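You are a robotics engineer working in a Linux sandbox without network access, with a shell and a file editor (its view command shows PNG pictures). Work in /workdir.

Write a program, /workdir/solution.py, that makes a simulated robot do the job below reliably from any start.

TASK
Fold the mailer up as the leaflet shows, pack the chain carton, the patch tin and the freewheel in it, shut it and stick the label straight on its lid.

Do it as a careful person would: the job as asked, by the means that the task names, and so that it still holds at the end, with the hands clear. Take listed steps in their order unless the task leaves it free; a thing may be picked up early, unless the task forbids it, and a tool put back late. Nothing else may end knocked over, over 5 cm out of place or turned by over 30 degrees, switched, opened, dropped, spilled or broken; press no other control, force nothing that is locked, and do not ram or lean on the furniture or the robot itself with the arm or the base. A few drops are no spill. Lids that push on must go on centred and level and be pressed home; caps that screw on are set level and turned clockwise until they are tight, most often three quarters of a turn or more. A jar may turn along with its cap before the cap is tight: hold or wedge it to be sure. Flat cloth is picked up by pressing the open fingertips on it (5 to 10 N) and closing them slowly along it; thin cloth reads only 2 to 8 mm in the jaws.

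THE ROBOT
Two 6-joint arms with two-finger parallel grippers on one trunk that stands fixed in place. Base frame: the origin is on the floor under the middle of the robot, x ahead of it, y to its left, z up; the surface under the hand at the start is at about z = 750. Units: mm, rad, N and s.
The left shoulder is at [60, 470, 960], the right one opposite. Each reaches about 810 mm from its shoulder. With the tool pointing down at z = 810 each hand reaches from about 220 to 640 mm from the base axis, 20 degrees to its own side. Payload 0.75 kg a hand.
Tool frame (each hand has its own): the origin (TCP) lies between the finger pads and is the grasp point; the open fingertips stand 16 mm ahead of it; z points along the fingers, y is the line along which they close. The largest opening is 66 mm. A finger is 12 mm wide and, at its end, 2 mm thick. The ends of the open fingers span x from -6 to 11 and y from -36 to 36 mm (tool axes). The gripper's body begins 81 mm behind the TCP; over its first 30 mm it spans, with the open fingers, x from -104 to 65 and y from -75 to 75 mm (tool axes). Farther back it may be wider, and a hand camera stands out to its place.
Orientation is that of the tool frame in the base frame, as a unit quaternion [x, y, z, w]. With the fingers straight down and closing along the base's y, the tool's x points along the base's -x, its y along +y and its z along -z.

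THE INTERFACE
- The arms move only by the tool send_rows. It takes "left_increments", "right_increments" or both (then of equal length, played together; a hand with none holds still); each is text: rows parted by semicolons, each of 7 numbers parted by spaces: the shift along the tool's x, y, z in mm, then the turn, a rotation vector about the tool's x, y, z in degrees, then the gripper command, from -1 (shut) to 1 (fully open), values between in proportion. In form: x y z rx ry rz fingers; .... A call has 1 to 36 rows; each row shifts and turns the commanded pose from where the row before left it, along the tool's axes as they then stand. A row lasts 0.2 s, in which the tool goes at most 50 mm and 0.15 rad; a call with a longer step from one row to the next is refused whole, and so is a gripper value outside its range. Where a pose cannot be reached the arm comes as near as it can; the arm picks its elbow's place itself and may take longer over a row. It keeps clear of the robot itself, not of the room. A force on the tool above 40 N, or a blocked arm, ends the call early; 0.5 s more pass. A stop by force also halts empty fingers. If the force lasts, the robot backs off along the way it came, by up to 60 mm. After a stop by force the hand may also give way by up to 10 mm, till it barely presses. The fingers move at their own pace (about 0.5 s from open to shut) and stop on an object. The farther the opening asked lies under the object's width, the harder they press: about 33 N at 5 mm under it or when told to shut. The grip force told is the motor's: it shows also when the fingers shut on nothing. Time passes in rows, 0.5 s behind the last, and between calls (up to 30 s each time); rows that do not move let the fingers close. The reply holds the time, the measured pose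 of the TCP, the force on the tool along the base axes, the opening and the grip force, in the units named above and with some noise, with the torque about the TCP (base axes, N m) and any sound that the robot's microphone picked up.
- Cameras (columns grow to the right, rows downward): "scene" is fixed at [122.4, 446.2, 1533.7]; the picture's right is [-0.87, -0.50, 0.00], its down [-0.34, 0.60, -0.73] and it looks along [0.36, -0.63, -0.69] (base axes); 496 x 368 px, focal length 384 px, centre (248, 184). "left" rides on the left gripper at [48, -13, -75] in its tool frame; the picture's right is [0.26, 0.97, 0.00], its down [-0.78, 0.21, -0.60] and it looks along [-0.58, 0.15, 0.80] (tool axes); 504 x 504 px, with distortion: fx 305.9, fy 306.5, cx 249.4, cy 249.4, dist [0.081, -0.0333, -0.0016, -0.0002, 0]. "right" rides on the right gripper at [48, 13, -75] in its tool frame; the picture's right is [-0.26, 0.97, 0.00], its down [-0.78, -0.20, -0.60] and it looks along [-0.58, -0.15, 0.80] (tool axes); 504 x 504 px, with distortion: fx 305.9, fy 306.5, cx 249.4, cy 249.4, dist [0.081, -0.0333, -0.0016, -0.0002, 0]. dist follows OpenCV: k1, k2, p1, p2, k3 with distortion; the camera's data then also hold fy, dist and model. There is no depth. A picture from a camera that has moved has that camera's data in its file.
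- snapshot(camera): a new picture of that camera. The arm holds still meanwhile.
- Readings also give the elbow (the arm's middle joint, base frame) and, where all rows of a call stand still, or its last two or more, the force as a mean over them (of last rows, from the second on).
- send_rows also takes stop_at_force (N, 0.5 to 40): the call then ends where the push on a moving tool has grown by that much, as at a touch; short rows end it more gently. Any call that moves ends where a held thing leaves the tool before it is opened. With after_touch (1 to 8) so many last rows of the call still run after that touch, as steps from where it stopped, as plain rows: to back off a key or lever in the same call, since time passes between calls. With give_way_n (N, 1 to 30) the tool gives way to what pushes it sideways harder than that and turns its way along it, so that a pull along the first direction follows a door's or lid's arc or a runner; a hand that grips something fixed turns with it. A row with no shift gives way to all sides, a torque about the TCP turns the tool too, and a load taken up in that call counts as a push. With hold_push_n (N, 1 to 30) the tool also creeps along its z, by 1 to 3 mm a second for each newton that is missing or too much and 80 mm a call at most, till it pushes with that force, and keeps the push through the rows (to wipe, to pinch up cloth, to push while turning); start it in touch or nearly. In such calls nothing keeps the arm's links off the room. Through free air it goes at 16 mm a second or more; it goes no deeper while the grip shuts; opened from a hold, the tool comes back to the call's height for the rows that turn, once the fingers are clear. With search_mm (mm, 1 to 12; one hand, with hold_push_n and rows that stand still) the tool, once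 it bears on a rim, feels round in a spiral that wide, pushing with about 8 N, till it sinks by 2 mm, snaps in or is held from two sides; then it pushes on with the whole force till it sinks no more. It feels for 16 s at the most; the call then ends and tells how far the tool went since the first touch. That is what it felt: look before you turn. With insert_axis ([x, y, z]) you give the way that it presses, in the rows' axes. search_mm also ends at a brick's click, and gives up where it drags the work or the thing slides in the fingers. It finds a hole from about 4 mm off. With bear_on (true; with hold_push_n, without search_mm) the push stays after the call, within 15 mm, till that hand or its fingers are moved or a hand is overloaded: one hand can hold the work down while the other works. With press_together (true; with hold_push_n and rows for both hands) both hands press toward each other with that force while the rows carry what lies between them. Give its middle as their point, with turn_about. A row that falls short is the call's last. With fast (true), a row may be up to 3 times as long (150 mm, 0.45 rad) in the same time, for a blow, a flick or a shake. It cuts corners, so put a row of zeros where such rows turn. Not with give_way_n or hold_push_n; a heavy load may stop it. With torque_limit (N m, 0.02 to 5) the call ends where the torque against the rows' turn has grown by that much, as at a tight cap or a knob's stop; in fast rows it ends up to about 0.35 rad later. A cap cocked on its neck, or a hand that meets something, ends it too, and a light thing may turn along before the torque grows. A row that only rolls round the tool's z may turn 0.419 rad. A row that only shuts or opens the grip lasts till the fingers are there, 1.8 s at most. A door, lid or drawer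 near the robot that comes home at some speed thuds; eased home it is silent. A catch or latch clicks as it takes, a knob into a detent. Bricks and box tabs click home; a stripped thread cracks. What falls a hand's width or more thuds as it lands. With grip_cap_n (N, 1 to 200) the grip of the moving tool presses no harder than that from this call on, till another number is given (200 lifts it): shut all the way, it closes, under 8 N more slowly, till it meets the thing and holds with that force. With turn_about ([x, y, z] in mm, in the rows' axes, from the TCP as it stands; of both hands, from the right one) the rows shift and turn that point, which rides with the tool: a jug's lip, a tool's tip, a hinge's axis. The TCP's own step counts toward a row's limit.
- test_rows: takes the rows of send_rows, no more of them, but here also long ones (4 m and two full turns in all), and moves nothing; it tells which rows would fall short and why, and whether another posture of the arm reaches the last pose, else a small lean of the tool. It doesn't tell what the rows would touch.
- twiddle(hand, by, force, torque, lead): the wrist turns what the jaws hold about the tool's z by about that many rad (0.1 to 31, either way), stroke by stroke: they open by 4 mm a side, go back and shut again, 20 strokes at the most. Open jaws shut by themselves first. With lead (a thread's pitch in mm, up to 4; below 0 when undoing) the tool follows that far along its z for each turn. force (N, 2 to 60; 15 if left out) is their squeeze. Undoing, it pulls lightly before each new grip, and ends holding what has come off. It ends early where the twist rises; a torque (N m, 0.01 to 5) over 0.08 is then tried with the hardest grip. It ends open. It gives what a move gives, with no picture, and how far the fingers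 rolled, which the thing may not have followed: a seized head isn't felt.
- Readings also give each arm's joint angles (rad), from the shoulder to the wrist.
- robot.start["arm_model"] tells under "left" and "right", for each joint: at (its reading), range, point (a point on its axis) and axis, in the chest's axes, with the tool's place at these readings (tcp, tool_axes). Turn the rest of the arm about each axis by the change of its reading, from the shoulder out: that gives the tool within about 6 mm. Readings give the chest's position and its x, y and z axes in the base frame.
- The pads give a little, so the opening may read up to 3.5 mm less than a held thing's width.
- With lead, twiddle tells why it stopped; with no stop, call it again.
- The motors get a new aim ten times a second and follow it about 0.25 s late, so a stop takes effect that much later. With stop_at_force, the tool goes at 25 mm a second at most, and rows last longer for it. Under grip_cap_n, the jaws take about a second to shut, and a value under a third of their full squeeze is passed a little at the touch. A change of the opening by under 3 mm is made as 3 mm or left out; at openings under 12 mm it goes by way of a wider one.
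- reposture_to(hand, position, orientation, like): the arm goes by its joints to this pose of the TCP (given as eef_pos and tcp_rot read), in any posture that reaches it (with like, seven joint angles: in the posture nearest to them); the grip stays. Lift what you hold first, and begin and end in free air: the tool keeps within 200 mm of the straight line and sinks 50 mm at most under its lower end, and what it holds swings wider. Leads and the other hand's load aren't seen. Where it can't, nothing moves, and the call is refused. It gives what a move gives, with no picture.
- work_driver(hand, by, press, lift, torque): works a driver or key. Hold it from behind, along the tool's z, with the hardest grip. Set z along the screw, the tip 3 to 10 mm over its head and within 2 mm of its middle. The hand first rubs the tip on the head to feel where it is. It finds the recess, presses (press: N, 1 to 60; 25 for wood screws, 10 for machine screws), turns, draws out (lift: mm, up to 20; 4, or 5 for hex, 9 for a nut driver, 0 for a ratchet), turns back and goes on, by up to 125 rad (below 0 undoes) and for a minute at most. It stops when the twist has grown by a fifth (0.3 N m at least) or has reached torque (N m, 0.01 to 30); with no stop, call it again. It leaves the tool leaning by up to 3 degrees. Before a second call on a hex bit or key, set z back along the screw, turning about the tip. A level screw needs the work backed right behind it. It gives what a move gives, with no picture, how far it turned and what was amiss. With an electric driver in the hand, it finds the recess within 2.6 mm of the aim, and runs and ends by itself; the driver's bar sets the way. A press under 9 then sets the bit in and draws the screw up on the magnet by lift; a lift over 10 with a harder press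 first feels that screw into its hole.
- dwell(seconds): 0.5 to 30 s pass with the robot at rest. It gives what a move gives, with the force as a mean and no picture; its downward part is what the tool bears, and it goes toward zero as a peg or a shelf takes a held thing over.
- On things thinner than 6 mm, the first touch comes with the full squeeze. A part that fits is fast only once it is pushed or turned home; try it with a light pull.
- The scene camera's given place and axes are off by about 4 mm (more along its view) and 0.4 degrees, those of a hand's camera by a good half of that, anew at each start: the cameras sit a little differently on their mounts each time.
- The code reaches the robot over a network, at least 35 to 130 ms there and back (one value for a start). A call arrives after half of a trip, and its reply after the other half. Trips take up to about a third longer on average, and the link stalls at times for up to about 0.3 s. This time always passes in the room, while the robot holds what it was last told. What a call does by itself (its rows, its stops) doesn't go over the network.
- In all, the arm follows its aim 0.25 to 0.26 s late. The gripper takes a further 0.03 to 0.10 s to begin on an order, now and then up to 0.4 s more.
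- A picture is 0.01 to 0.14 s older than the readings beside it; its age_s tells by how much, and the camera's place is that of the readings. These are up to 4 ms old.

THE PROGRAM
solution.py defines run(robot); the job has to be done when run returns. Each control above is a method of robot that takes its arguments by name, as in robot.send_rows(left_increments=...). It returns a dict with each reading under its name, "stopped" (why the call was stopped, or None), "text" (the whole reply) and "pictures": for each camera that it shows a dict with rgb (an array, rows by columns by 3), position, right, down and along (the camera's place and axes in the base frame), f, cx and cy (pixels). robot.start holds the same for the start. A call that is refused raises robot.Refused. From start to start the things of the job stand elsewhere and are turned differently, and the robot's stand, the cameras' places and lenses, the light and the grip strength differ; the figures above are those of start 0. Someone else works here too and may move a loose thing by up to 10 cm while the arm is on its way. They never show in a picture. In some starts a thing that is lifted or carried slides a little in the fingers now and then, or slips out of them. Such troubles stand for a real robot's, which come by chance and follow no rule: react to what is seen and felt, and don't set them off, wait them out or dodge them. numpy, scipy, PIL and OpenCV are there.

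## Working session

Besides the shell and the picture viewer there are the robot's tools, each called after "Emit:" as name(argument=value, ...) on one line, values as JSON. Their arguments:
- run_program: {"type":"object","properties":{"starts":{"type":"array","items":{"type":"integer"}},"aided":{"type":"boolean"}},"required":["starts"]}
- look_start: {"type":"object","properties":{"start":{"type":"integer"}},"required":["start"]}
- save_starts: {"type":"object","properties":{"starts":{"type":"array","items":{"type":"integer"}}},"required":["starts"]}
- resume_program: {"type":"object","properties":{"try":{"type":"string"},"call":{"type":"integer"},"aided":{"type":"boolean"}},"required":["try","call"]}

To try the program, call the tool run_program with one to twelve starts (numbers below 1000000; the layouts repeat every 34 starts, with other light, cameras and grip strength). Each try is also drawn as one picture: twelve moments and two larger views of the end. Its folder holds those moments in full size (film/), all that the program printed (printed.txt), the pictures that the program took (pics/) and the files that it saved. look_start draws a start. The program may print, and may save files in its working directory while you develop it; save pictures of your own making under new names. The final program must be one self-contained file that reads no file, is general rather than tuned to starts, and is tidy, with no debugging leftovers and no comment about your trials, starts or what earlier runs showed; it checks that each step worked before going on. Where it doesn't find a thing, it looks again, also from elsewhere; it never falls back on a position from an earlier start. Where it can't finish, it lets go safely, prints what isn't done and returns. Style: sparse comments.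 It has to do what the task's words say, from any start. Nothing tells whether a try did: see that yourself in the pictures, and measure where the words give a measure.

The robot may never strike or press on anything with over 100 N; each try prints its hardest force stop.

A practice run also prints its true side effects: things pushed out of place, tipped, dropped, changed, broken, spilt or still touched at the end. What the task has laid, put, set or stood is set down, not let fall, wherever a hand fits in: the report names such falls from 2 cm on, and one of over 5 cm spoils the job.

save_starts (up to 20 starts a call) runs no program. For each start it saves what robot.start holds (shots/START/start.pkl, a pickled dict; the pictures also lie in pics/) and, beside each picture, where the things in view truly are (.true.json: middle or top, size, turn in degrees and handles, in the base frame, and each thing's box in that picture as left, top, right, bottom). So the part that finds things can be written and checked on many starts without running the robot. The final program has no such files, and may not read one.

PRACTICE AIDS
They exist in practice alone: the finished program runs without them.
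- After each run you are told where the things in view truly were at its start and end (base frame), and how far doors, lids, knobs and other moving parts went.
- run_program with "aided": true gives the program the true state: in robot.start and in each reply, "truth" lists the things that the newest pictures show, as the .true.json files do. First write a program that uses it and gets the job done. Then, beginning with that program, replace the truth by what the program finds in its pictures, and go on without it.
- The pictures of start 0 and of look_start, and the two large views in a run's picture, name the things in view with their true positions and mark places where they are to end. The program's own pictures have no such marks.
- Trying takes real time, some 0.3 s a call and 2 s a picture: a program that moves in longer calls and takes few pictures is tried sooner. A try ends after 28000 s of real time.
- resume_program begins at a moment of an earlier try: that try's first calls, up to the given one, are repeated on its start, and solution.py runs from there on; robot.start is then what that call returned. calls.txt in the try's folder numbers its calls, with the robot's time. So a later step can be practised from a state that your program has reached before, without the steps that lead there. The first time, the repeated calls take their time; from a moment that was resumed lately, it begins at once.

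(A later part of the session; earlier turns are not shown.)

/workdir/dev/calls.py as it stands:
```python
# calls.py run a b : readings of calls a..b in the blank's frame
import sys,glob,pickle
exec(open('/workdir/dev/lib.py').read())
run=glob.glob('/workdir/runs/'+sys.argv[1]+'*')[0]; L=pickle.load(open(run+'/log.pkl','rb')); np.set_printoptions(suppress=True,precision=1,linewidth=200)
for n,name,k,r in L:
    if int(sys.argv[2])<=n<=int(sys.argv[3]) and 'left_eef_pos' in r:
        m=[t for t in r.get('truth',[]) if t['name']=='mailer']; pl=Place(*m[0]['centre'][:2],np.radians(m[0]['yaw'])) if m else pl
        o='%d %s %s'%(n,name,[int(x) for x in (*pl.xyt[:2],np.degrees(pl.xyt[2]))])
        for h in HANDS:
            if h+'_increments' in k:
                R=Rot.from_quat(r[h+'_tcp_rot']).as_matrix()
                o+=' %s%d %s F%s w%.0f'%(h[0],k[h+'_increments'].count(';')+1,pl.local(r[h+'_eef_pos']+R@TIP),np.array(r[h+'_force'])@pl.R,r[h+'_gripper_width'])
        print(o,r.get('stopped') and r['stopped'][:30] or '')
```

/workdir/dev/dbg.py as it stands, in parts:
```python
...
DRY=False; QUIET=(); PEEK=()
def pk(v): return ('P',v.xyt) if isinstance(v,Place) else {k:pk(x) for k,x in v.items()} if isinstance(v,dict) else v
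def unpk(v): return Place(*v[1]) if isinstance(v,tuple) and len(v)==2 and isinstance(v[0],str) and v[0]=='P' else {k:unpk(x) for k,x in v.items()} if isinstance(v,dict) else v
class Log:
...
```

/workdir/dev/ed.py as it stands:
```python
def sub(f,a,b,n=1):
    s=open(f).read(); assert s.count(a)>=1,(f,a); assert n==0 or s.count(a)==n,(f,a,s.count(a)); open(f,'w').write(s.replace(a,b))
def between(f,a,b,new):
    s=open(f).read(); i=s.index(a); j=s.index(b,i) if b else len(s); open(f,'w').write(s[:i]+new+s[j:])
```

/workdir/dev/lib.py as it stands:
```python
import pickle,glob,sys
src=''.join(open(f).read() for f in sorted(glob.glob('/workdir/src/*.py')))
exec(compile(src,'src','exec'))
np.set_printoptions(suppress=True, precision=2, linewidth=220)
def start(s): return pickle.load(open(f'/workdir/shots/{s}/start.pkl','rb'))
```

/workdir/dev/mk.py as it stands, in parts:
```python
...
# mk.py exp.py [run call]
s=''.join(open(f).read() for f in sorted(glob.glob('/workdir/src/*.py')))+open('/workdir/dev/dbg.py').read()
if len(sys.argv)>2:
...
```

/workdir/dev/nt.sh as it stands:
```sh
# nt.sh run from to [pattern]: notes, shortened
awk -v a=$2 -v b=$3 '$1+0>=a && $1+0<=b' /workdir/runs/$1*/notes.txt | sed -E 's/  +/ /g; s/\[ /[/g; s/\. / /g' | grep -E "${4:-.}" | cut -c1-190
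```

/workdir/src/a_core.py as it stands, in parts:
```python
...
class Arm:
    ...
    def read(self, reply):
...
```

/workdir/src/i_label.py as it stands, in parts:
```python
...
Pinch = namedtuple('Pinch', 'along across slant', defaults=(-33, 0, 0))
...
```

```bash
cd /workdir && python - <<'E'
exec(open('dev/ed.py').read())
sub('dev/dbg.py',"def pk(v): return ","def pk(v): return ('N',tuple(v)) if isinstance(v,Pinch) else ")
sub('dev/dbg.py',"def unpk(v): return ","def unpk(v): return Pinch(*v[1]) if isinstance(v,tuple) and len(v)==2 and isinstance(v[0],str) and v[0]=='N' else ")
E
for r in 1 9 10 12 13 2; do echo start $r; grep -A1 -E "^[0-9]+ over l .*FW1[0-9][0-9]" runs/097_start$r/notes.txt | sed -E 's/  +/ /g; s/\[ /[/g; s/\. / /g; s/LBE10[0-9] |RBE10[0-9] //g' | grep -v "^--" | cut -c1-130; done
```

```text
start 1
192 over l [9.3 -18.1 34.7] e[0.3 0.3 13.2] F[-6 -7 8] w0 [344 -29 751 y-90 t0] FW144 LFE-23 RFE-20 
201 == t550 v4 s0.20 err [0.5 -1 -0.3] | [343 -29 752 y-90 t0] LFE-6 RFE-8 
212 over l [12.9 -21.8 24.9] e[4 -3.4 3.4] F[-5 -9 9] w0 [344 -28 751 y-90 t0] FW151 LFE-47 RFE-46 
217 == t607 v2 s0.19 err [0.5 -1.5 -0.3] | [343 -29 752 y-90 t0] LFE-8 RFE-23 
start 9
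228 over l [11.1 -18.8 34 ] e[2.1 -0.4 12.5] F[-4 -6 7] w0 [346 -27 751 y-90 t0] FW144 LFE-24 RFE-22 
237 == t670 v4 s0.18 err [1 -2 -0.3] RB+7 | [345 -27 752 y-90 t0] LFE-6 RFE-9 
248 over l [12.4 -21.6 26 ] e[3.4 -3.2 4.5] F[-3 -7 9] w0 [346 -26 751 y-90 t0] FW149 LFE-39 RFE-37 
253 == t727 v2 s0.17 err [0.5 -1.5 -0.3] RB+7 | [346 -27 752 y-90 t0] LFE-6 RFE-18 
start 10
172 over l [6.2 -13.7 38.2] e[-2.8 4.7 16.7] F[-5 -4 6] w0 [346 -23 751 y-89 t0] FW140 LFE-14 RFE-10 
181 == t481 v4 s0.19 err [0.5 -1.5 0.3] | [346 -23 751 y-89 t0] LFE-6 
192 over l [14.2 -23.6 25.4] e[5.2 -5.2 3.9] F[-4 -7 11] w0 [347 -23 751 y-89 t0] FW150 LFE-44 RFE-42 
197 == t538 v2 s0.19 err [0.5 0 0.3] | [347 -23 752 y-89 t0] LFE-6 RFE-22 
208 over l [13.7 -21.6 25.3] e[4.7 -3.2 3.8] F[-3 -8 9] w0 [347 -23 751 y-89 t0] FW153 LFE-52 RFE-51 
213 == t592 v2 s0.20 err [1 0.5 0.3] LF+9 RF+7 | [346 -24 752 y-89 t0] LFE-13 RFE-27 
224 over l [11.9 -20.1 24.5] e[3 -1.7 3 ] F[-3 -6 9] w0 [348 -23 751 y-89 t0] FW154 LFE-56 RFE-55 
233 == t651 v4 s0.20 err [1 -0.5 0.3] | [347 -23 752 y-89 t0] LFE-17 RFE-30 
start 12
200 over l [8 -13.7 38.2] e[-1 4.7 16.7] F[-5 -3 8] w0 [325 -17 751 y-87 t0] FW142 LFE-18 RBE97 RFE-14 
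209 == t571 v4 s0.19 err [0.5 -2 -0.3] RB+5 | [324 -18 751 y-86 t0] LFE-6 RBE97 
220 over l [14.4 -21.4 32.6] e[5.5 -2.9 11.1] F[-3 -6 9] w0 [325 -18 751 y-86 t0] FW146 LFE-28 RBE97 RFE-26 
225 == t626 v2 s0.19 err [0 -1 0.8] RB+5 | [324 -18 751 y-87 t0] LFE-6 RBE97 RFE-11 
start 13
168 over l [14.1 -23.1 27 ] e[5.1 -4.6 5.4] F[-2 -8 10] w0 [348 -25 751 y-92 t0] FW146 LFE-29 RFE-28 
173 == t469 v2 s0.19 err [0 0 0.8] | [344 -19 752 y-96 t0] LFE-5 RFE-13 
start 2
164 over l [13.4 -22 25.6] e[4.4 -3.6 4.1] F[-2 -8 10] w0 [344 -25 751 y-90 t0] FW151 LFE-47 RFE-46 
169 == t474 v2 s0.21 err [0 -1 -0.3] | [344 -26 752 y-90 t0] LFE-8 RFE-23 
```

```bash
cd /workdir && sh dev/nt.sh 097_start5 225 292 | sed -E 's/(L|R)(F|B)E(8[5-9]|9[0-9]|10[0-9]) //g; s/FW(8[5-9]|9.) //' | cut -c1-150;  sh dev/nt.sh 097_start12 300 330 | sed -E 's/(L|R)(F|B)E(8[5-9]|9[0-9]|10[0-9]) //g; s/FW(8[5-9]|9.) //' | cut -c1-130; python dev/calls.py 097_start12 308 312 | cut -c1-200; python dev/calls.py 097_start5 244 249 | cut -c1-200
```

```text
225 free l [-98.3 69.2 49.2] e[0 0.8 -0.8] F[-8 -5 1] w44 [355 -28 751 y-88 t0] BW16 LBE82 ROW47 
226 pinched l [-100.3 82.3 48 ] e[-1.9 2.8 4.5] F[-5 -7 -2] w2 [356 -28 752 y-88 t0] BW17 LBE76 ROW47 
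227 turned l [-100.2 43 51.2] e[-1.8 1.8 4.2] F[5 2 3] w2 [356 -28 751 y-88 t0] LBE77 ROW47 
229 free l [-99 52.9 48.8] e[-0.6 1.9 -0.3] F[-6 -5 2] w44 [357 -28 751 y-89 t0] BW26 LBE82 ROW47 
230 pinched l [-92.1 70.8 46 ] e[-0.9 2.6 0.2] F[-13 -11 1] w2 [357 -28 751 y-89 t0] BW25 ROW47 
231 turned l [-92.6 34 41.3] e[-1.4 2.1 1 ] F[5 3 2] w2 [357 -28 751 y-89 t0] BW71 ROW47 
232 stop l [-93.2 24.5 32.6] e[-1.9 3.7 2.2] F[6 5 20] w2 [357 -28 751 y-89 t0] BW86 ROW47 
233 eased l [-93.1 26.3 34.7] e[0 -1.1 -0.5] F[0 0 -1] w2 [357 -28 751 y-89 t0] BW82 ROW47 
237 == t692 v1 s0.30 err [-0.5 -2.5 0 ] | [358 -28 752 y-88 t1] BW81 RIW8 
239 upright r [134.4 -0.9 85.3] e[2.8 0.6 0.1] F[6 -5 2] w56 [359 -28 753 y-88 t1] RIW11 ROW83 RWT4 
241 curl r [104.8 -2.1 72.9] e[-1.9 -0.7 4.7] F[11 -9 12] w55 [359 -26 751 y-88 t0] RIW27 RLW-6 ROW90 RWT30 
243 curl r [103.6 -2.3 58 ] e[-0.1 -0.9 1 ] F[-1 -2 10] w56 [359 -26 751 y-88 t0] RIW21 ROW87 RWT91 
245 curl r [87.8 0 40.7] e[-2.1 1.7 3.5] F[3 -2 4] w53 [359 -26 752 y-88 t0] RIW39 ROW89 RWT98 
247 squeezed r [86.7 -1.8 22.1] e[-0.3 2.2 3.1] F[-7 5 -2] w15 [358 -29 752 y-87 t0] RIW98 ROW89 RWT74 
254 == t736 v2 s0.19 err [-1 -1.5 0.5] RB+19 RO-46 RT-68 RI-105 | [357 -28 751 y-88 t0] RIW109 ROW90 RWT70 stops so far: 1, the hardest at 40 N
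256 pinched l [-89.1 27.5 36.4] e[2.2 2.6 1.1] F[-9 -4 2] w2 [358 -30 752 y-89 t0] BW82 stops so far: 1, the hardest at 40 N
257 turned l [-91.1 23.5 33.2] e[0.2 1.9 1.4] F[3 3 3] w2 [358 -29 752 y-88 t0] BW88 stops so far: 1, the hardest at 40 N
258 stop l [-91.9 21.8 30.4] e[-0.6 2.2 1.1] F[-3 1 18] w2 [358 -29 752 y-88 t0] BW91 stops so far: 1, the hardest at 40 N
259 eased l [-92.3 23.3 32.5] e[-0.5 -1.1 -0.8] F[0 1 -2] w2 [359 -29 752 y-88 t1] BW88 stops so far: 1, the hardest at 40 N
265 == t760 v2 s0.21 err [-2 -2 -0.3] RT-53 | [360 -28 753 y-87 t1] BW87 RWT54 stops so far: 1, the hardest at 40 N
267 upright r [132.4 -1.2 81 ] e[0.9 0.3 -4.2] F[6 -6 2] w56 [360 -28 754 y-88 t1] RIW62 ROW51 RWT54 stops so far: 1, the hardest at 40 N
269 curl r [104.7 -5.4 62.6] e[-2 -4 -5.7] F[8 -8 6] w56 [362 -26 751 y-86 t0] RIW62 ROW52 RWT57 stops so far: 1, the hardest at 40 N
271 curl r [101.3 -3.8 61.4] e[-2.4 -2.4 4.3] F[6 -9 20] w55 [363 -26 751 y-86 t0] RIW73 ROW56 RWT46 stops so far: 1, the hardest at 40 N
282 == t798 v4 s-0.00 err [-19 -12 -3.3] RB+7 RO+8 RT-48 RI-60 | [377 -18 788 y-84 t41] RIW63 ROW51 RWT49 stops so far: 2, the hardest at 40 N
292 == t827 v4 s0.00 err [-19 -12 -3.3] RB+7 RO+8 RT-48 RI-60 | [377 -18 788 y-84 t41] RIW63 ROW51 RWT49 stops so far: 2, the hardest at 40 N
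305 == t901 v1 s0.21 err [-1 2.5 0.3] LID-7 RT-5 | [330 -20 751 y-85 t0] BW86 RIW89 ROW90 RWT91 
308 closed l [-194.4 -12.8 4.6] e[1.2 2.2 1.4] F[-13 -7 8] w52 [330 -20 751 y-85 t0] RIW89 ROW90 RWT91 
309 pried l [-185 -11.5 41 ] e[-1.5 3.5 -1.3] F[-6 0 -4] w49 [331 -21 751 y-85 t0] LIW16 LWT18 RIW89 ROW90 RWT91 
310 side l [-203.5 -12.7 15.1] e[-1.8 2.3 1.4] F[-6 -5 16] w58 [331 -21 751 y-85 t0] LWT4 RIW89 ROW90 RWT91 
317 == t927 v2 s0.22 err [0 -2 -0.3] | [331 -21 751 y-85 t0] LWT4 RIW89 ROW90 RWT90 stops so far: 1, the hardest at 40 N
322 == t939 v1 s0.22 err [0 2 0.3] LID-7 | [331 -25 751 y-85 t0] BW87 RIW90 ROW90 RWT91 stops so far: 1, the hardest at 40 N
308 send_rows [330, -20, -85] l7 [-196.6  -14.     3.3] F[-12.7  -6.6   8.4] w52 
309 send_rows [331, -21, -85] l19 [-188.6  -13.1   39.6] F[-6.4  0.2 -4.2] w49 
310 send_rows [331, -21, -85] l7 [-205.2  -18.6   13.4] F[-5.9 -5.  15.7] w58 
311 send_rows [331, -21, -85] l36 [-204.1  -17.9   13.2] F[-1.5  2.3  6.1] w58 stopped in row 3 (left hand): 
312 send_rows [331, -21, -85] l8 [-231.5  -19.2   62.8] F[ 6.1  5.  -5.7] w66 r8 [101.7 -41.2  83.7] F[-1.6  0.7 -5.6] w27 
244 send_rows [359, -26, -88] r7 [91.7 -2.2 41.7] F[ 5.2 -4.6  5.1] w54 
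245 dwell [359, -26, -88] 
246 send_rows [359, -27, -88] r4 [87.1 -2.8 20.3] F[ 7.3 -5.2  2.6] w40 
247 send_rows [358, -29, -87] r9 [86.8 -4.  22.6] F[-6.8  4.9 -2.3] w15 
248 send_rows [358, -28, -87] r9 [89.2 -4.  20. ] F[ 3.5 -3.6 -0.7] w8 stopped in row 4 (left hand): 
249 send_rows [357, -28, -88] l8 [-92.8  -5.2  73.8] F[ 8.   3.8 -4.8] w20 r8 [ 91.1 -13.4  69.9] F[-8.4  6.9 -3.1] w26 
```

```bash
cd /workdir && ls && wc -l src/*.py && cat src/a_core.py src/b_flat.py
```

```text
__pycache__
dev
pics
runs
shots
solution.py
src
src_096
start0
tmp
  216 src/a_core.py
  118 src/b_flat.py
  210 src/c_bot.py
   88 src/d_box.py
  173 src/e_eye.py
  362 src/f_fold.py
  144 src/g_lid.py
  228 src/h_pack.py
  148 src/i_label.py
  163 src/j_job.py
 1850 total
import re
from collections import namedtuple
from contextlib import suppress
from functools import cached_property
from itertools import product

import cv2
import numpy as np
from scipy.ndimage import gaussian_filter1d
from scipy.optimize import least_squares
from scipy.spatial.transform import Rotation as Rot

TABLE = 750.0
HANDS = ('left', 'right')
SIDE = {'left': -1, 'right': 1}
JOINTS = [0, 1, 3, 4, 5, 6]
EX, EY, EZ = np.eye(3)


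class Failed(Exception):
    pass


def vec(*v):
    return np.array(v, float)


def unit(v):
    v = np.asarray(v, float)
    return v / np.linalg.norm(v)


def sind(deg):
    return np.sin(np.radians(deg))


def cosd(deg):
    return np.cos(np.radians(deg))


def expm(w):
    a = np.sqrt(w @ w)
    if a < 1e-12:
        return np.eye(3)
    x, y, z = w / a
    K = np.array([[0, -z, y], [z, 0, -x], [-y, x, 0]])
    return np.eye(3) + np.sin(a) * K + (1 - np.cos(a)) * K @ K


def logm(R):
    return Rot.from_matrix(R).as_rotvec()


def rot(axis, deg):
    return expm(unit(axis) * np.radians(deg))


def frame(z, y):
    z = unit(z)
    y = unit(np.asarray(y, float) - z * np.dot(y, z))
    return np.column_stack([np.cross(y, z), y, z])


def cross(a, b):
    return a[..., [1, 2, 0]] * b[..., [2, 0, 1]] - a[..., [2, 0, 1]] * b[..., [1, 2, 0]]


DOWN = frame(-EZ, EY)
TIP = vec(4.7, 0, 16)
# The gripper's bulk behind its fingertips, as boxes in the tool's axes
BULK = np.array([((-25, -76, -117), (21, 76, -90)), ((-120, -23, -157), (-70, 23, -110)),
                 ((-80, -38, -215), (30, 38, -117)), ((20, -28, -112), (64, 28, -88))], float)
TRUNK_EDGE = np.array([(x, y, z) for x, z in ((178, 838), (178, 808), (148, 838)) for y in range(-600, 600, 12)], float)


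def gap(p, R, points):
    """The least distance of points from the bulk of a hand at a pose."""
    local = ((points - p) @ R)[:, None]
    return np.linalg.norm(local - np.clip(local, BULK[:, 0], BULK[:, 1]), axis=2).min()


class Arm:
    """Kinematics of one arm. Poses are those of the point between the fingertips."""
    STIFFNESS = vec(150, 320, 330, 50, 115, 30) * 1000

    def __init__(self, name, start):
        self.name = name
        m = start['arm_model'][name]
        self.at = np.array(m['at'])[JOINTS]
        self.limits = np.array(m['range'])[JOINTS]
        self.axes = np.array([unit(m['axis'][j]) for j in JOINTS])
        self.points = np.array(m['point'])[JOINTS] + vec(0, 0, round(start['chest position'][2]))
        self.tcp = np.array(m['tcp']) + vec(0, 0, round(start['chest position'][2]))
        self.tool = Rot.from_matrix(np.array(m['tool_axes']).T).as_matrix()
        self.offset = np.zeros(6)
        self.mount = np.zeros(6)
        self.read(start)
        self.opening = 66.0
        self.settle()

    def settle(self):
        """Take the measured pose as the commanded one."""
        self.cmd, self.push = self.raw, np.zeros(3)
        self.goal = self.q.copy()
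        self.lag = np.zeros(6)

    def fk(self, q):
        R, t = np.eye(3), np.zeros(3)
        axes, points = np.empty((6, 3)), np.empty((6, 3))
        for j in range(6):
            axes[j], points[j] = R @ self.axes[j], R @ self.points[j] + t
            Q = expm(axes[j] * (q[j] - self.at[j]))
            R, t = Q @ R, Q @ (t - points[j]) + points[j]
        p = R @ self.tcp + t
        return p, R @ self.tool, cross(axes, p - points).T, axes.T

    def true(self, q):
        p, R, Jp, Jr = self.fk(q + self.offset)
        return p + R @ TIP, R, Jp + cross(Jr.T, R @ TIP).T, Jr

    def ik(self, p, R, q):
        q = q.copy()
        for _ in range(40):
            p0, R0, Jp, Jr = self.true(q)
            e = np.r_[p - p0, 200 * logm(R @ R0.T)]
            if np.abs(e).max() < .02:
                break
            J = np.vstack([Jp, 200 * Jr])
            d = np.linalg.solve(J.T @ J + np.eye(6), J.T @ e)
            q += d * min(1, .3 / np.abs(d).max())
        return q, np.abs(e).max()

    def posture(self, p, R):
        """Joint angles for a pose, with the elbow up and the wrist unflipped; None if out of reach."""
        for roll in (0, 2, -2):
            q, miss = self.ik(p, R, vec(np.arctan2(*(p - self.points[0])[1::-1]), .4, 1.3, 0, 1.2, roll))
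            if q[4] < 0:
                q[3:] = q[3] + np.pi, -q[4], q[5] + np.pi
            q[3:] = (q[3:] + np.pi) % (2 * np.pi) - np.pi
            if miss < 1 and self.within(q):
                return q
        return None

    def within(self, q):
        return (q > self.limits[:, 0] + .03).all() and (q < self.limits[:, 1] - .03).all()

    def read(self, reply):
        n = self.name
        self.raw = np.array(reply[n + '_eef_pos']), Rot.from_quat(reply[n + '_tcp_rot']).as_matrix()
        q = np.array(reply[n + '_joint angles'])[JOINTS]
        p, _, Jp, _ = self.fk(q)
        self.q = q + Jp.T @ np.linalg.solve(Jp @ Jp.T + 3e3 * np.eye(3), self.raw[0] - p)
        self.width = reply[n + '_gripper_width']
        self.force = np.array(reply[n + '_force'])

    @property
    def pose(self):
        return self.true(self.q)[:2]

    @property
    def aim(self):
        return self.true(self.goal)[:2]

    def friction(self, q):
        """How far the joints rest off their command after turning up and after turning down."""
        p, R = self.fk(q)[:2]
        reach = np.linalg.norm((p - 200 * R[:, 2] - self.points[1])[:2]) - 450
        return vec(-2.5, -11 + .028 * reach, -8, -2, 0, -3) / 1000, vec(2.5, 27 + .075 * reach, 7.5, 2, 7, 3) / 1000

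    def trim(self, gain):
        """Put a miss in free air down to the command, so that the next row makes up for it."""
        p0, R0 = self.fk(self.goal)[:2]
        p1, R1 = self.fk(self.goal + gain * (self.q - self.goal))[:2]
        self.cmd = self.cmd[0] + p1 - p0, R1 @ R0.T @ self.cmd[1]

    def row(self, q, opening, push):
        """One row towards joint angles q, leading each joint by its friction and by what it takes to push."""
        lo, hi = self.friction(q)
        self.lag = np.clip(self.lag - (q - self.goal) * (hi - lo) / .004, lo, hi)
        self.goal, self.opening, self.push = q, opening, push
        p1, R1 = self.fk(q - self.lag + push @ self.true(q)[2] / self.STIFFNESS)[:2]
        p0, R0 = self.cmd
        shift, turn = R0.T @ (p1 - p0), logm(R0.T @ R1)
        shift *= min(1, 49.5 / max(np.linalg.norm(shift), 1e-9))
        turn *= min(1, .148 / max(np.linalg.norm(turn), 1e-9))
        row = np.round(np.r_[shift, np.degrees(turn), opening / 33 - 1], 3)
        self.cmd = p0 + R0 @ row[:3], R0 @ expm(np.radians(row[3:6]))
        return ' '.join('%.3f' % x for x in row)


def camera_pose(pic):
    R = np.column_stack([pic['right'], pic['down'], pic['along']])
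    return np.array(pic['position'], float), Rot.from_matrix(R).as_matrix()


def project(pic, X, pose):
    c = (np.asarray(X, float) - pose[0]) @ pose[1]
    z = np.maximum(c[..., 2], 1e-3)
    x, y = c[..., 0] / z, c[..., 1] / z
    if 'dist' in pic:
        k1, k2, p1, p2, k3 = pic['dist']
        r2 = np.minimum(x * x + y * y, 2.0)
        k = 1 + k1 * r2 + k2 * r2 ** 2 + k3 * r2 ** 3
        x, y = x * k + 2 * p1 * x * y + p2 * (r2 + 2 * x * x), y * k + p1 * (r2 + 2 * y * y) + 2 * p2 * x * y
    return np.clip(np.stack([pic['f'] * x + pic['cx'], pic.get('fy', pic['f']) * y + pic['cy']], -1), -9999, 9999)


def sample(img, px):
    px = px.astype(np.float32)
    shape = px.shape[:-1]
    px = px.reshape(shape[0], -1, 2)
    return cv2.remap(img, px[..., 0], px[..., 1], cv2.INTER_LINEAR).reshape(shape + img.shape[2:])


def nudge(pose, x):
    return pose[0] + x[:3], expm(x[3:6]) @ pose[1]


# The flat blank in its own frame: x to the right, y towards the lid, in mm.
CARD = 2.6
HALF_OUTLINE = [
    (0, 287.3), (58, 287.3), (63, 286), (70.5, 281.5), (76.5, 273), (77.5, 255), (77.5, 230.5), (82.5, 230), (82.5, 223),
    (136.3, 204.3), (136.3, 169.5), (126, 154), (115, 139), (104, 129), (93, 123.5), (82.5, 121.5), (82.5, 120),
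    (90.3, 120), (90.3, 118), (118.5, 116), (142.5, 102), (142.5, 63), (139.5, 60), (139.5, 58), (156.3, 58), (156.3, 54),
    (163, 53.5), (224.3, 50.5), (224.3, -50.5), (163, -53.5), (156.3, -54), (156.3, -58), (139.5, -58), (139.5, -60),
    (142.5, -63), (142.5, -102), (118.5, -116), (90.3, -118), (90.3, -119.3), (10.5, -119.3), (7.4, -111.9), (0, -108.8)]
OUTLINE = np.array(HALF_OUTLINE + [(-u, v) for u, v in HALF_OUTLINE[-2:0:-1]], float)
RIM, CUT, CREASE = 0, 1, 2


def flat_marks():
    lines = [(a, b, RIM) for a, b in zip(OUTLINE, np.roll(OUTLINE, -1, 0))]
    for s in (-1, 1):
        for t in (-1, 1):
            lines += [((87 * s, 19 * t), (87 * s, 40.5 * t), CUT), ((95 * s, 59 * t), (137 * s, 59 * t), CUT),
                      ((90 * s, 64 * t), (90 * s, 114 * t), CREASE)]
        lines.append(((81.8 * s, 128), (81.8 * s, 220), CREASE))
    lines += [((-75, v), (75, v), CREASE) for v in (-56.5, 56.5, 119.4, 229.1)]
    marks = []
    for a, b, kind in lines:
        a, d = np.array(a, float), np.subtract(b, a)
        length = np.linalg.norm(d)
        n, d = int(length / 7), d / length
        marks += [(*(a + d * (2 + (i + .5) / n * (length - 4))), -d[1], d[0], kind) for i in range(n)]
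    marks = np.array(marks)
    return marks[:, :2], marks[:, 2:4], marks[:, 4].astype(int)


MARKS, MARK_NORMALS, MARK_KINDS = flat_marks()


class Place:
    """A frame that lies on the table."""

    def __init__(self, x, y, yaw):
        self.xyt = vec(x, y, yaw)
        self.origin, self.R = vec(x, y, TABLE), expm(EZ * yaw)

    def __call__(self, p):
        return self.origin + np.asarray(p, float) @ self.R.T

    def flat(self, uv, z=CARD):
        return self.origin + uv @ self.R[:, :2].T + EZ * z

    def local(self, p):
        return (p - self.origin) @ self.R


def card_contrast(pic):
    """Log brightness in which card stands out from wood, and where either is in view."""
    rgb = pic['rgb'].astype(np.float32) + 8
    soft = cv2.GaussianBlur(rgb, (0, 0), 1.5)
    brown = ((np.log(soft[..., 0] / soft[..., 2]) > .24) & (soft[..., 0] > 60)).astype(np.uint8)
    brown = cv2.morphologyEx(brown, cv2.MORPH_CLOSE, np.ones((9, 9), np.uint8))
    brown = cv2.erode(brown, np.ones((5, 5), np.uint8), borderValue=0)
    return np.log(rgb[..., 2] * .7 + rgb[..., 1] * .3), brown.astype(np.float32)


def search_blank(pic, pose, guess, reach, turn, count=1):
    """The likeliest places of the flat blank round a guess, by its outline."""
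    grey, usable = card_contrast(pic)
    res, k = 3.0, int(reach / 3)
    axis = np.arange(-110 - k, 111 + k) * res
    px = project(pic, guess.flat(np.stack(np.meshgrid(axis, axis), -1)), pose)
    seen = cv2.erode((sample(usable, px) > .99).astype(np.uint8), np.ones((3, 3), np.uint8))
    gy, gx = np.gradient(sample(cv2.GaussianBlur(grey, (0, 0), 1.0), px))
    weight = seen / (np.hypot(gx, gy) + .05)
    gx, gy = (cv2.GaussianBlur(g * weight, (0, 0), 1.5) for g in (gx, gy))
    found = []
    for a in np.radians(np.arange(-turn, turn + .1, 2)):
        R = expm(EZ * a)[:2, :2]
        cells = np.round(MARKS[MARK_KINDS == RIM] @ R.T / res).astype(int) + 110
        score = np.zeros((2 * k + 1, 2 * k + 1), np.float32)
        for (i, j), n in zip(cells, MARK_NORMALS[MARK_KINDS == RIM] @ R.T):
            score -= gx[j:j + 2 * k + 1, i:i + 2 * k + 1] * n[0] + gy[j:j + 2 * k + 1, i:i + 2 * k + 1] * n[1]
        j, i = np.unravel_index(score.argmax(), score.shape)
        found.append((score[j, i], Place(*guess.flat(vec(i - k, j - k) * res)[:2], guess.xyt[2] + a)))
    return [place for _, place in sorted(found, key=lambda f: -f[0])[:count]]


def fit_camera(pic, pose, place, radii=(14, 10, 6, 4, 3, 2.5)):
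    """The camera pose that puts the blank's lines on those in the picture, its weight, and the share that fits."""
    grey, usable = card_contrast(pic)
    grey = cv2.GaussianBlur(grey, (0, 0), .7)
    along = MARK_NORMALS[:, ::-1] * [1, -1]
    origin, rows = pose[0], np.arange(len(MARKS))
    for radius in radii:
        s = np.linspace(-1, 1, 41) * (radius + 3)
        ds = s[1] - s[0]
        uv = (MARKS[:, None, None] + s[:, None, None] * MARK_NORMALS[:, None, None]
              + np.linspace(-2.5, 2.5, 5)[:, None] * along[:, None, None])
        px = project(pic, place.flat(uv), pose)
        profile, seen = sample(grey, px).mean(2), sample(usable, px).min(2) > .9
        step = -gaussian_filter1d(profile, .8 / ds, order=1, mode='nearest') / ds
        line = gaussian_filter1d(profile, 1.5 / ds, order=2, mode='nearest', truncate=6) / ds ** 2 * 2
        r = np.where((MARK_KINDS == RIM)[:, None], step, line) * (np.abs(s) <= radius) * seen
        k = np.clip(r.argmax(1), 1, len(s) - 2)
        a, b, c = r[rows, k - 1], r[rows, k], r[rows, k + 1]
        seen = seen[:, 14:27].all(1)
        good = (a > 0) & (c > 0) & (b > np.where(MARK_KINDS == CREASE, .008, .025)) & seen
        good &= (MARK_KINDS != CREASE) | (radius < 7)
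        if good.sum() < 20:
            return pose, np.zeros((6, 6)), 0, 0.0
        offset = s[k] + ds * .5 * (a - c) / np.minimum(a - 2 * b + c, -1e-9)
        X = place.flat(MARKS[good])
        hit = project(pic, place.flat((MARKS + offset[:, None] * MARK_NORMALS)[good]), pose)
        t = project(pic, place.flat((MARKS + along)[good]), pose) - project(pic, X, pose)
        normal = t[:, ::-1] * [1, -1] / np.maximum(np.linalg.norm(t, axis=1), 1e-9)[:, None]
        fit = least_squares(
            lambda x: np.r_[((project(pic, X, nudge(pose, x)) - hit) * normal).sum(1), (pose[0] + x[:3] - origin) / 60],
            np.zeros(6), x_scale=[1, 1, 1, .003, .003, .003], loss='cauchy', f_scale=radius / 5, max_nfev=15)
        pose = nudge(pose, fit.x)
    fitting = int((np.abs(fit.fun[:-3]) < .8).sum())
    return pose, fit.jac.T @ fit.jac, fitting, fitting / seen.sum()
```

```bash
cd /workdir && cat src/c_bot.py src/d_box.py
```

```text
FINGER = np.array([(x, y, -back) for back, xs, ys in ((0, (-5, 5), (0, 2)), (16, (-11, 10), (1, 8)), (78, (-34, 32), (6, 32)))
                   for x in xs for y in ys], float)


class View:
    """A picture together with the readings at its time."""

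    def __init__(self, pic, arm=None):
        self.pic, self.arm = pic, arm
        if arm:
            self.q, self.width = arm.q.copy(), arm.width
            p, R = camera_pose(pic)
            self.eye = arm.raw[1].T @ (p - arm.raw[0]) - TIP, arm.raw[1].T @ R

    @property
    def pose(self):
        if not self.arm:
            return camera_pose(self.pic)
        p, R = self.arm.true(self.q)[:2]
        c, C = nudge(self.arm.eye, self.arm.mount)
        return p + R @ c, R @ C

    @cached_property
    def free(self):
        """Where the hand's own fingers don't hide the view."""
        mask = np.zeros(self.pic['rgb'].shape[:2], np.uint8)
        mask[2:-2, 2:-2] = 1
        for s in (-1, 1) if self.arm else ():
            px = project(self.pic, (FINGER + EY * self.width / 2) * [1, s, 1], self.eye)
            cv2.fillConvexPoly(mask, cv2.convexHull(px.astype(np.int32)), 0)
        return cv2.erode(mask, np.ones((9, 9), np.uint8), borderValue=1)

    @cached_property
    def logs(self):
        return np.log(cv2.GaussianBlur(self.pic['rgb'].astype(np.float32), (0, 0), .7) + 10)

    def flatten(self, image, points):
        """An image's values at a grid of points in the room; NaN where they aren't in view."""
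        px = project(self.pic, points, self.pose)
        return np.where(sample(self.free, px) > 0, sample(image.astype(np.float32), px), np.nan)


class Bot:
    def __init__(self, robot):
        self.robot, self.reply, self.clicks = robot, robot.start, 0
        self.arms = {h: Arm(h, robot.start) for h in HANDS}
        for h, arm in self.arms.items():
            arm.eye = View(robot.start['pictures'][h], arm).eye

    def update(self, reply):
        self.reply = reply
        self.clicks += ''.join(re.findall(r'heard:.*', reply.get('text', ''))).count('click')
        for arm in self.arms.values():
            arm.read(reply)

    def look(self, camera):
        return View(self.robot.snapshot(camera=camera)['pictures'][camera], self.arms.get(camera))

    def move(self, speed=25, turn=6.5, rest=0, options=None, **ways):
        """Play ways of (point, orientation, opening, push) for one hand or both; speed is in mm a row."""
        count = max(len(w) for w in ways.values())
        plans = {h: self.plan((*self.arms[h].aim, self.arms[h].opening, self.arms[h].push), way, count) for h, way in ways.items()}
        steps = np.max([self.steps(plan, speed, turn) for plan in plans.values()], 0)
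        paths = {h: self.follow(self.arms[h], self.arms[h].goal, plan, steps) for h, plan in plans.items()}
        self.play({h: p + p[-1:] * rest for h, p in paths.items()}, options)

    def go(self, speed=40, turn=7.5, **ways):
        """A move that ends in free air."""
        self.move(speed, turn, 1, **ways)
        for h in ways:
            self.arms[h].trim(.7)

    def swing(self, **goals):
        """Go by the joints to the given angles."""
        paths = {}
        for h, stops in goals.items():
            arm = self.arms[h]
            q0, paths[h] = arm.goal, []
            for q1 in map(np.array, stops):
                paths[h] += [(q, arm.opening, 0 * EZ) for q in self.by_joints(arm, q0, q1)]
                q0 = q1
        count = max(len(p) for p in paths.values()) + 1
        self.play({h: p + p[-1:] * (count - len(p)) for h, p in paths.items()})

    def hop(self, height, avoid=None, **goals):
        """Go to poses (point, orientation, opening) by way of a height over the table, or higher to pass over points."""
        paths = {}
        for h, (p, R, opening) in goals.items():
            arm = self.arms[h]
            for level in TABLE + np.arange(height, height + 151, 25):
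                up, over = (np.r_[x[:2], max(x[2], level)] for x in (arm.aim[0], p))
                q = arm.posture(over, R)
                if q is None:
                    raise Failed('the %s hand cannot reach %s' % (h, np.round(over)))
                rise, across = self.line(arm, (arm.goal, arm.opening, arm.push), [(None, None, None, 0 * EZ), (up,)], 30), []
                for x in self.by_joints(arm, rise[-1][0], q):
                    at, axes = arm.true(x)[:2]
                    across.append((arm.ik(at + EZ * max(min(up[2], over[2]) - at[2], 0), axes, x)[0], opening, 0 * EZ))
                if avoid is None or min(gap(*arm.true(x)[:2], avoid) for x, _, _ in across) > 12:
                    break
            paths[h] = rise + across + self.line(arm, across[-1], [(p,)], 25)
        count = max(len(p) for p in paths.values()) + 1
        self.play({h: p + p[-1:] * (count - len(p)) for h, p in paths.items()})
        for h in goals:
            self.arms[h].trim(.7)

    def line(self, arm, first, way, speed):
        plan = self.plan((*arm.true(first[0])[:2], *first[1:]), way, len(way))
        return self.follow(arm, first[0], plan, self.steps(plan, speed, 7.5))

    @staticmethod
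    def plan(first, way, count):
        plan = [first]
        for i in range(count):
            given = (*way[i], None, None, None) if i < len(way) else (None,) * 4
            plan.append(tuple(old if new is None else new for old, new in zip(plan[-1], given)))
        return plan

    @staticmethod
    def steps(plan, speed, turn):
        return [max(1, int(np.ceil(max(np.linalg.norm(p1 - p0) / speed, np.degrees(np.linalg.norm(logm(R1 @ R0.T))) / turn,
                                       np.linalg.norm(f1 - f0) / 3) - .05)))
                for (p0, R0, _, f0), (p1, R1, _, f1) in zip(plan, plan[1:])]

    @staticmethod
    def follow(arm, q, plan, steps):
        path = []
        for (p0, R0, w0, f0), (p1, R1, w1, f1), n in zip(plan, plan[1:], steps):
            turn = logm(R1 @ R0.T)
            for f in np.arange(1, n + 1) / n:
                q, miss = arm.ik(p0 + (p1 - p0) * f, expm(turn * f) @ R0, q)
                q[5] -= np.clip(q[5] - np.clip(q[5], *arm.limits[5] + [.04, -.04]), -.12, .12)
                if miss > 1 or not arm.within(q):
                    raise Failed('the %s hand cannot reach %s %s' % (arm.name, np.round(p0 + (p1 - p0) * f), np.round(q, 2)))
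                path.append((q, w0 + (w1 - w0) * f, f0 + (f1 - f0) * f))
        return path

    @staticmethod
    def by_joints(arm, q0, q1):
        poses = [arm.fk(q0 + (q1 - q0) * f)[:2] for f in np.linspace(0, 1, 7)]
        n = int(6 * max(max(np.linalg.norm(b[0] - a[0]) / 45, np.linalg.norm(logm(b[1] @ a[1].T)) / .14)
                        for a, b in zip(poses, poses[1:]))) + 1
        return [q0 + (q1 - q0) * (i + 1) / n for i in range(n)]

    def play(self, paths, options=None):
        done = 0
        while done < max(len(p) for p in paths.values()):
            rows = {h + '_increments': '; '.join(self.arms[h].row(*x) for x in p[done:done + 36]) for h, p in paths.items()}
            self.update(self.robot.send_rows(**rows, **(options or {})))
            why = self.reply['stopped']
            if not why:
                done += 36
                continue
            for h in paths if 'left the tool' in why else HANDS:
                self.arms[h].settle()
            if 'left the tool' not in why:
                raise Failed(why)
            done += int(re.search(r'row (\d+)', why).group(1))

    def aim_camera(self, hand, target, along, distance, heading):
        """The hand's pose from which its camera looks along a direction at a target."""
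        c, C = self.arms[hand].eye
        R = frame(along, heading) @ C.T
        return target - unit(along) * distance - R @ c, R


def calibrate(shots, place):
    """Fit the arms' reading errors and the blank's place to camera poses (view, pose, weight) in the blank's frame."""
    arms = list({view.arm for view, _, _ in shots})
    spread = np.r_[.025, .012, .012, .07, .04, .07, [2.0] * 3, [.004] * 3]
    floor = np.diag(vec(.4, .4, .4, .0012, .0012, .0012) ** 2)
    whiten = [np.linalg.cholesky(np.linalg.inv(np.linalg.inv(w) + floor)).T for _, _, w in shots]

    def residuals(x):
        at = Place(*(place.xyt + x[:3] * [1, 1, .005]))
        for i, arm in enumerate(arms):
            arm.offset, arm.mount = (x[3 + 12 * i:15 + 12 * i] * spread).reshape(2, 6)
        out = [x[3:]]
        for arm in arms:
            q = next(view.q for view, _, _ in shots if view.arm is arm)
            out.append((arm.fk(q + arm.offset)[0] - arm.fk(q)[0]) / 6)
        for (view, (c, C), _), W in zip(shots, whiten):
            p, R = view.pose
            out.append(W @ np.r_[at.local(p) - c, logm(at.R.T @ R @ C.T)])
        return np.concatenate(out)

    fit = least_squares(residuals, np.zeros(3 + 12 * len(arms)), loss='soft_l1', f_scale=2.5)
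    return Place(*(place.xyt + fit.x[:3] * [1, 1, .005])), residuals(fit.x)[15 * len(arms):].reshape(-1, 6)


def measure_blank(view, guess, reach, turn):
    """(view, camera pose in the blank's frame, weight) and the blank's rough place, or None if it isn't seen."""
    pose, home, best = view.pose, Place(0, 0, 0), None
    for place in search_blank(view.pic, pose, guess, reach, turn, 3):
        (c, C), weight, count, share = fit_camera(view.pic, (home(place.local(pose[0])), place.R.T @ pose[1]), home)
        if count > 70 and share > .55 and (not best or count > best[0]):
            best = count, (view, (home.local(c), C), weight), place
            if share > .75:
                break
    return best and best[1:]


def locate(shot):
    """The blank's place from one camera pose in its frame."""
    view, (c, C), _ = shot
    p, R = view.pose
    yaw = logm(R @ C.T)[2]
    return Place(*(p - expm(EZ * yaw) @ c)[:2], yaw)


def mailer_panels():
    """name: (parent, point on the crease, direction away from the crease, outline in the flat blank)"""
    def both(half):
        return half + [(-u, v) for u, v in half[::-1]]

    panels = {
        'base': (None, (0, 0), (0, 1), both([(93.3, -56.5), (93.3, 56.5)])),
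        'front': ('base', (0, -56.5), (0, -1), both([(4, -109.6), (9, -114), (10.5, -119.3), (90.3, -119.3), (90.3, -56.5)])),
        'back': ('base', (0, 56.5), (0, 1), both([(90.3, 56.5), (90.3, 119.4)])),
        'lid': ('back', (0, 119.4), (0, 1), both([(82.3, 119.4), (82.3, 229.1)])),
        'flap': ('lid', (0, 229.1), (0, 1), both([(77.5, 229.1), (77.5, 255), (76.5, 273), (70.5, 281.5), (60, 287.3)]))}
    ear = [(90, 60), (139.5, 60), (142.5, 63), (142.5, 102), (118.5, 116), (90, 118)]
    sides = {
        'front ear': ('front', 90, [(u, -v) for u, v in ear]),
        'back ear': ('back', 90, ear),
        'outer': ('base', 93.3, [(93.3, -58), (156.3, -58), (156.3, 58), (93.3, 58)]),
        'top': ('outer', 156.3, [(156.3, -54), (163.1, -53.5), (163.1, 53.5), (156.3, 54)]),
        'inner': ('top', 163.1, [(163.1, -53.5), (224.3, -50.5), (224.3, 50.5), (163.1, 53.5)]),
        'wing': ('lid', 82, [(82, 121.5), (93, 123.5), (104, 129), (115, 139), (136.3, 169.5), (136.3, 204.3), (82, 223)])}
    for h, s in SIDE.items():
        for name, (parent, crease, outline) in sides.items():
            parent = h + ' ' + parent if parent in sides else parent
            panels[h + ' ' + name] = parent, (crease * s, 0), (s, 0), [(u * s, v) for u, v in outline]
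    return {name: (parent, vec(*at, CARD / 2), vec(*away, 0), np.array(outline, float))
            for name, (parent, at, away, outline) in panels.items()}


PANELS = mailer_panels()


def panel_frames(place, folds):
    """For each panel (t, R), so that t + R @ p is where the point p of the flat blank lies. Folds are in degrees."""
    frames = {None: (place.origin, place.R)}
    for name, (parent, at, away, _) in PANELS.items():
        t, R = frames[parent]
        Q = R @ rot(np.cross(away, EZ), folds.get(name, 0))
        frames[name] = t + R @ at - Q @ at, Q
    return frames


def panel_edges():
    """Points along every panel's outline, with their directions; creases count for the panel nearer the base."""
    points, names = [], []
    for name, (parent, at, away, outline) in PANELS.items():
        for a, b in zip(outline, np.roll(outline, -1, 0)):
            length = np.linalg.norm(b - a)
            if length > 9 and not (parent and np.abs(np.array([a, b]) @ away[:2] - at @ away).max() < .1):
                count = int(length / 6)
                points += [(*(a + (b - a) * (i + .5) / count), CARD / 2, *(b - a) / length, 0) for i in range(count)]
                names += [name] * count
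    return np.array(points).reshape(-1, 2, 3), np.array(names)


EDGES, EDGE_PANELS = panel_edges()
PANEL_MAP = np.full((620, 620), -1, np.int32)
for number, (*_, corners) in enumerate(PANELS.values()):
    cv2.fillPoly(PANEL_MAP, [np.round(corners + 310).astype(np.int32)], number)


def carried_by(name):
    """A panel and all that hangs on it."""
    return [name] + [n for child, (parent, *_) in PANELS.items() if parent == name for n in carried_by(child)]


def outline_points(place, folds):
    return np.vstack([t + EDGES[EDGE_PANELS == name, 0] @ R.T for name, (t, R) in panel_frames(place, folds).items() if name])


def visible_edges(eye, place, folds, names):
    """The points and directions of these panels' edges, and which of them no other panel hides."""
    frames = panel_frames(place, folds)
    points, along = [], []
    for name in names:
        t, R = frames[name]
        edges = EDGES[EDGE_PANELS == name]
        points.append(t + edges[:, 0] @ R.T + R[:, 2] * np.sign((eye - t) @ R[:, 2]) * CARD / 2)
        along.append(edges[:, 1] @ R.T)
    points = np.vstack(points)
    open_to_view = np.ones(len(points), bool)
    for number, name in enumerate(PANELS):
        t, R = frames[name]
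        a, b = (points - t) @ R, (eye - t) @ R
        share = (CARD / 2 - a[:, 2]) / (b[2] - a[:, 2] + 1e-9)
        i, j = np.clip(np.round(a + share[:, None] * (b - a))[:, :2].T + 310, 0, 619).astype(int)
        open_to_view &= (PANEL_MAP[j, i] != number) | (share * np.linalg.norm(b - a, axis=1) < 3) | (share > 1)
    return points, np.vstack(along), open_to_view
```

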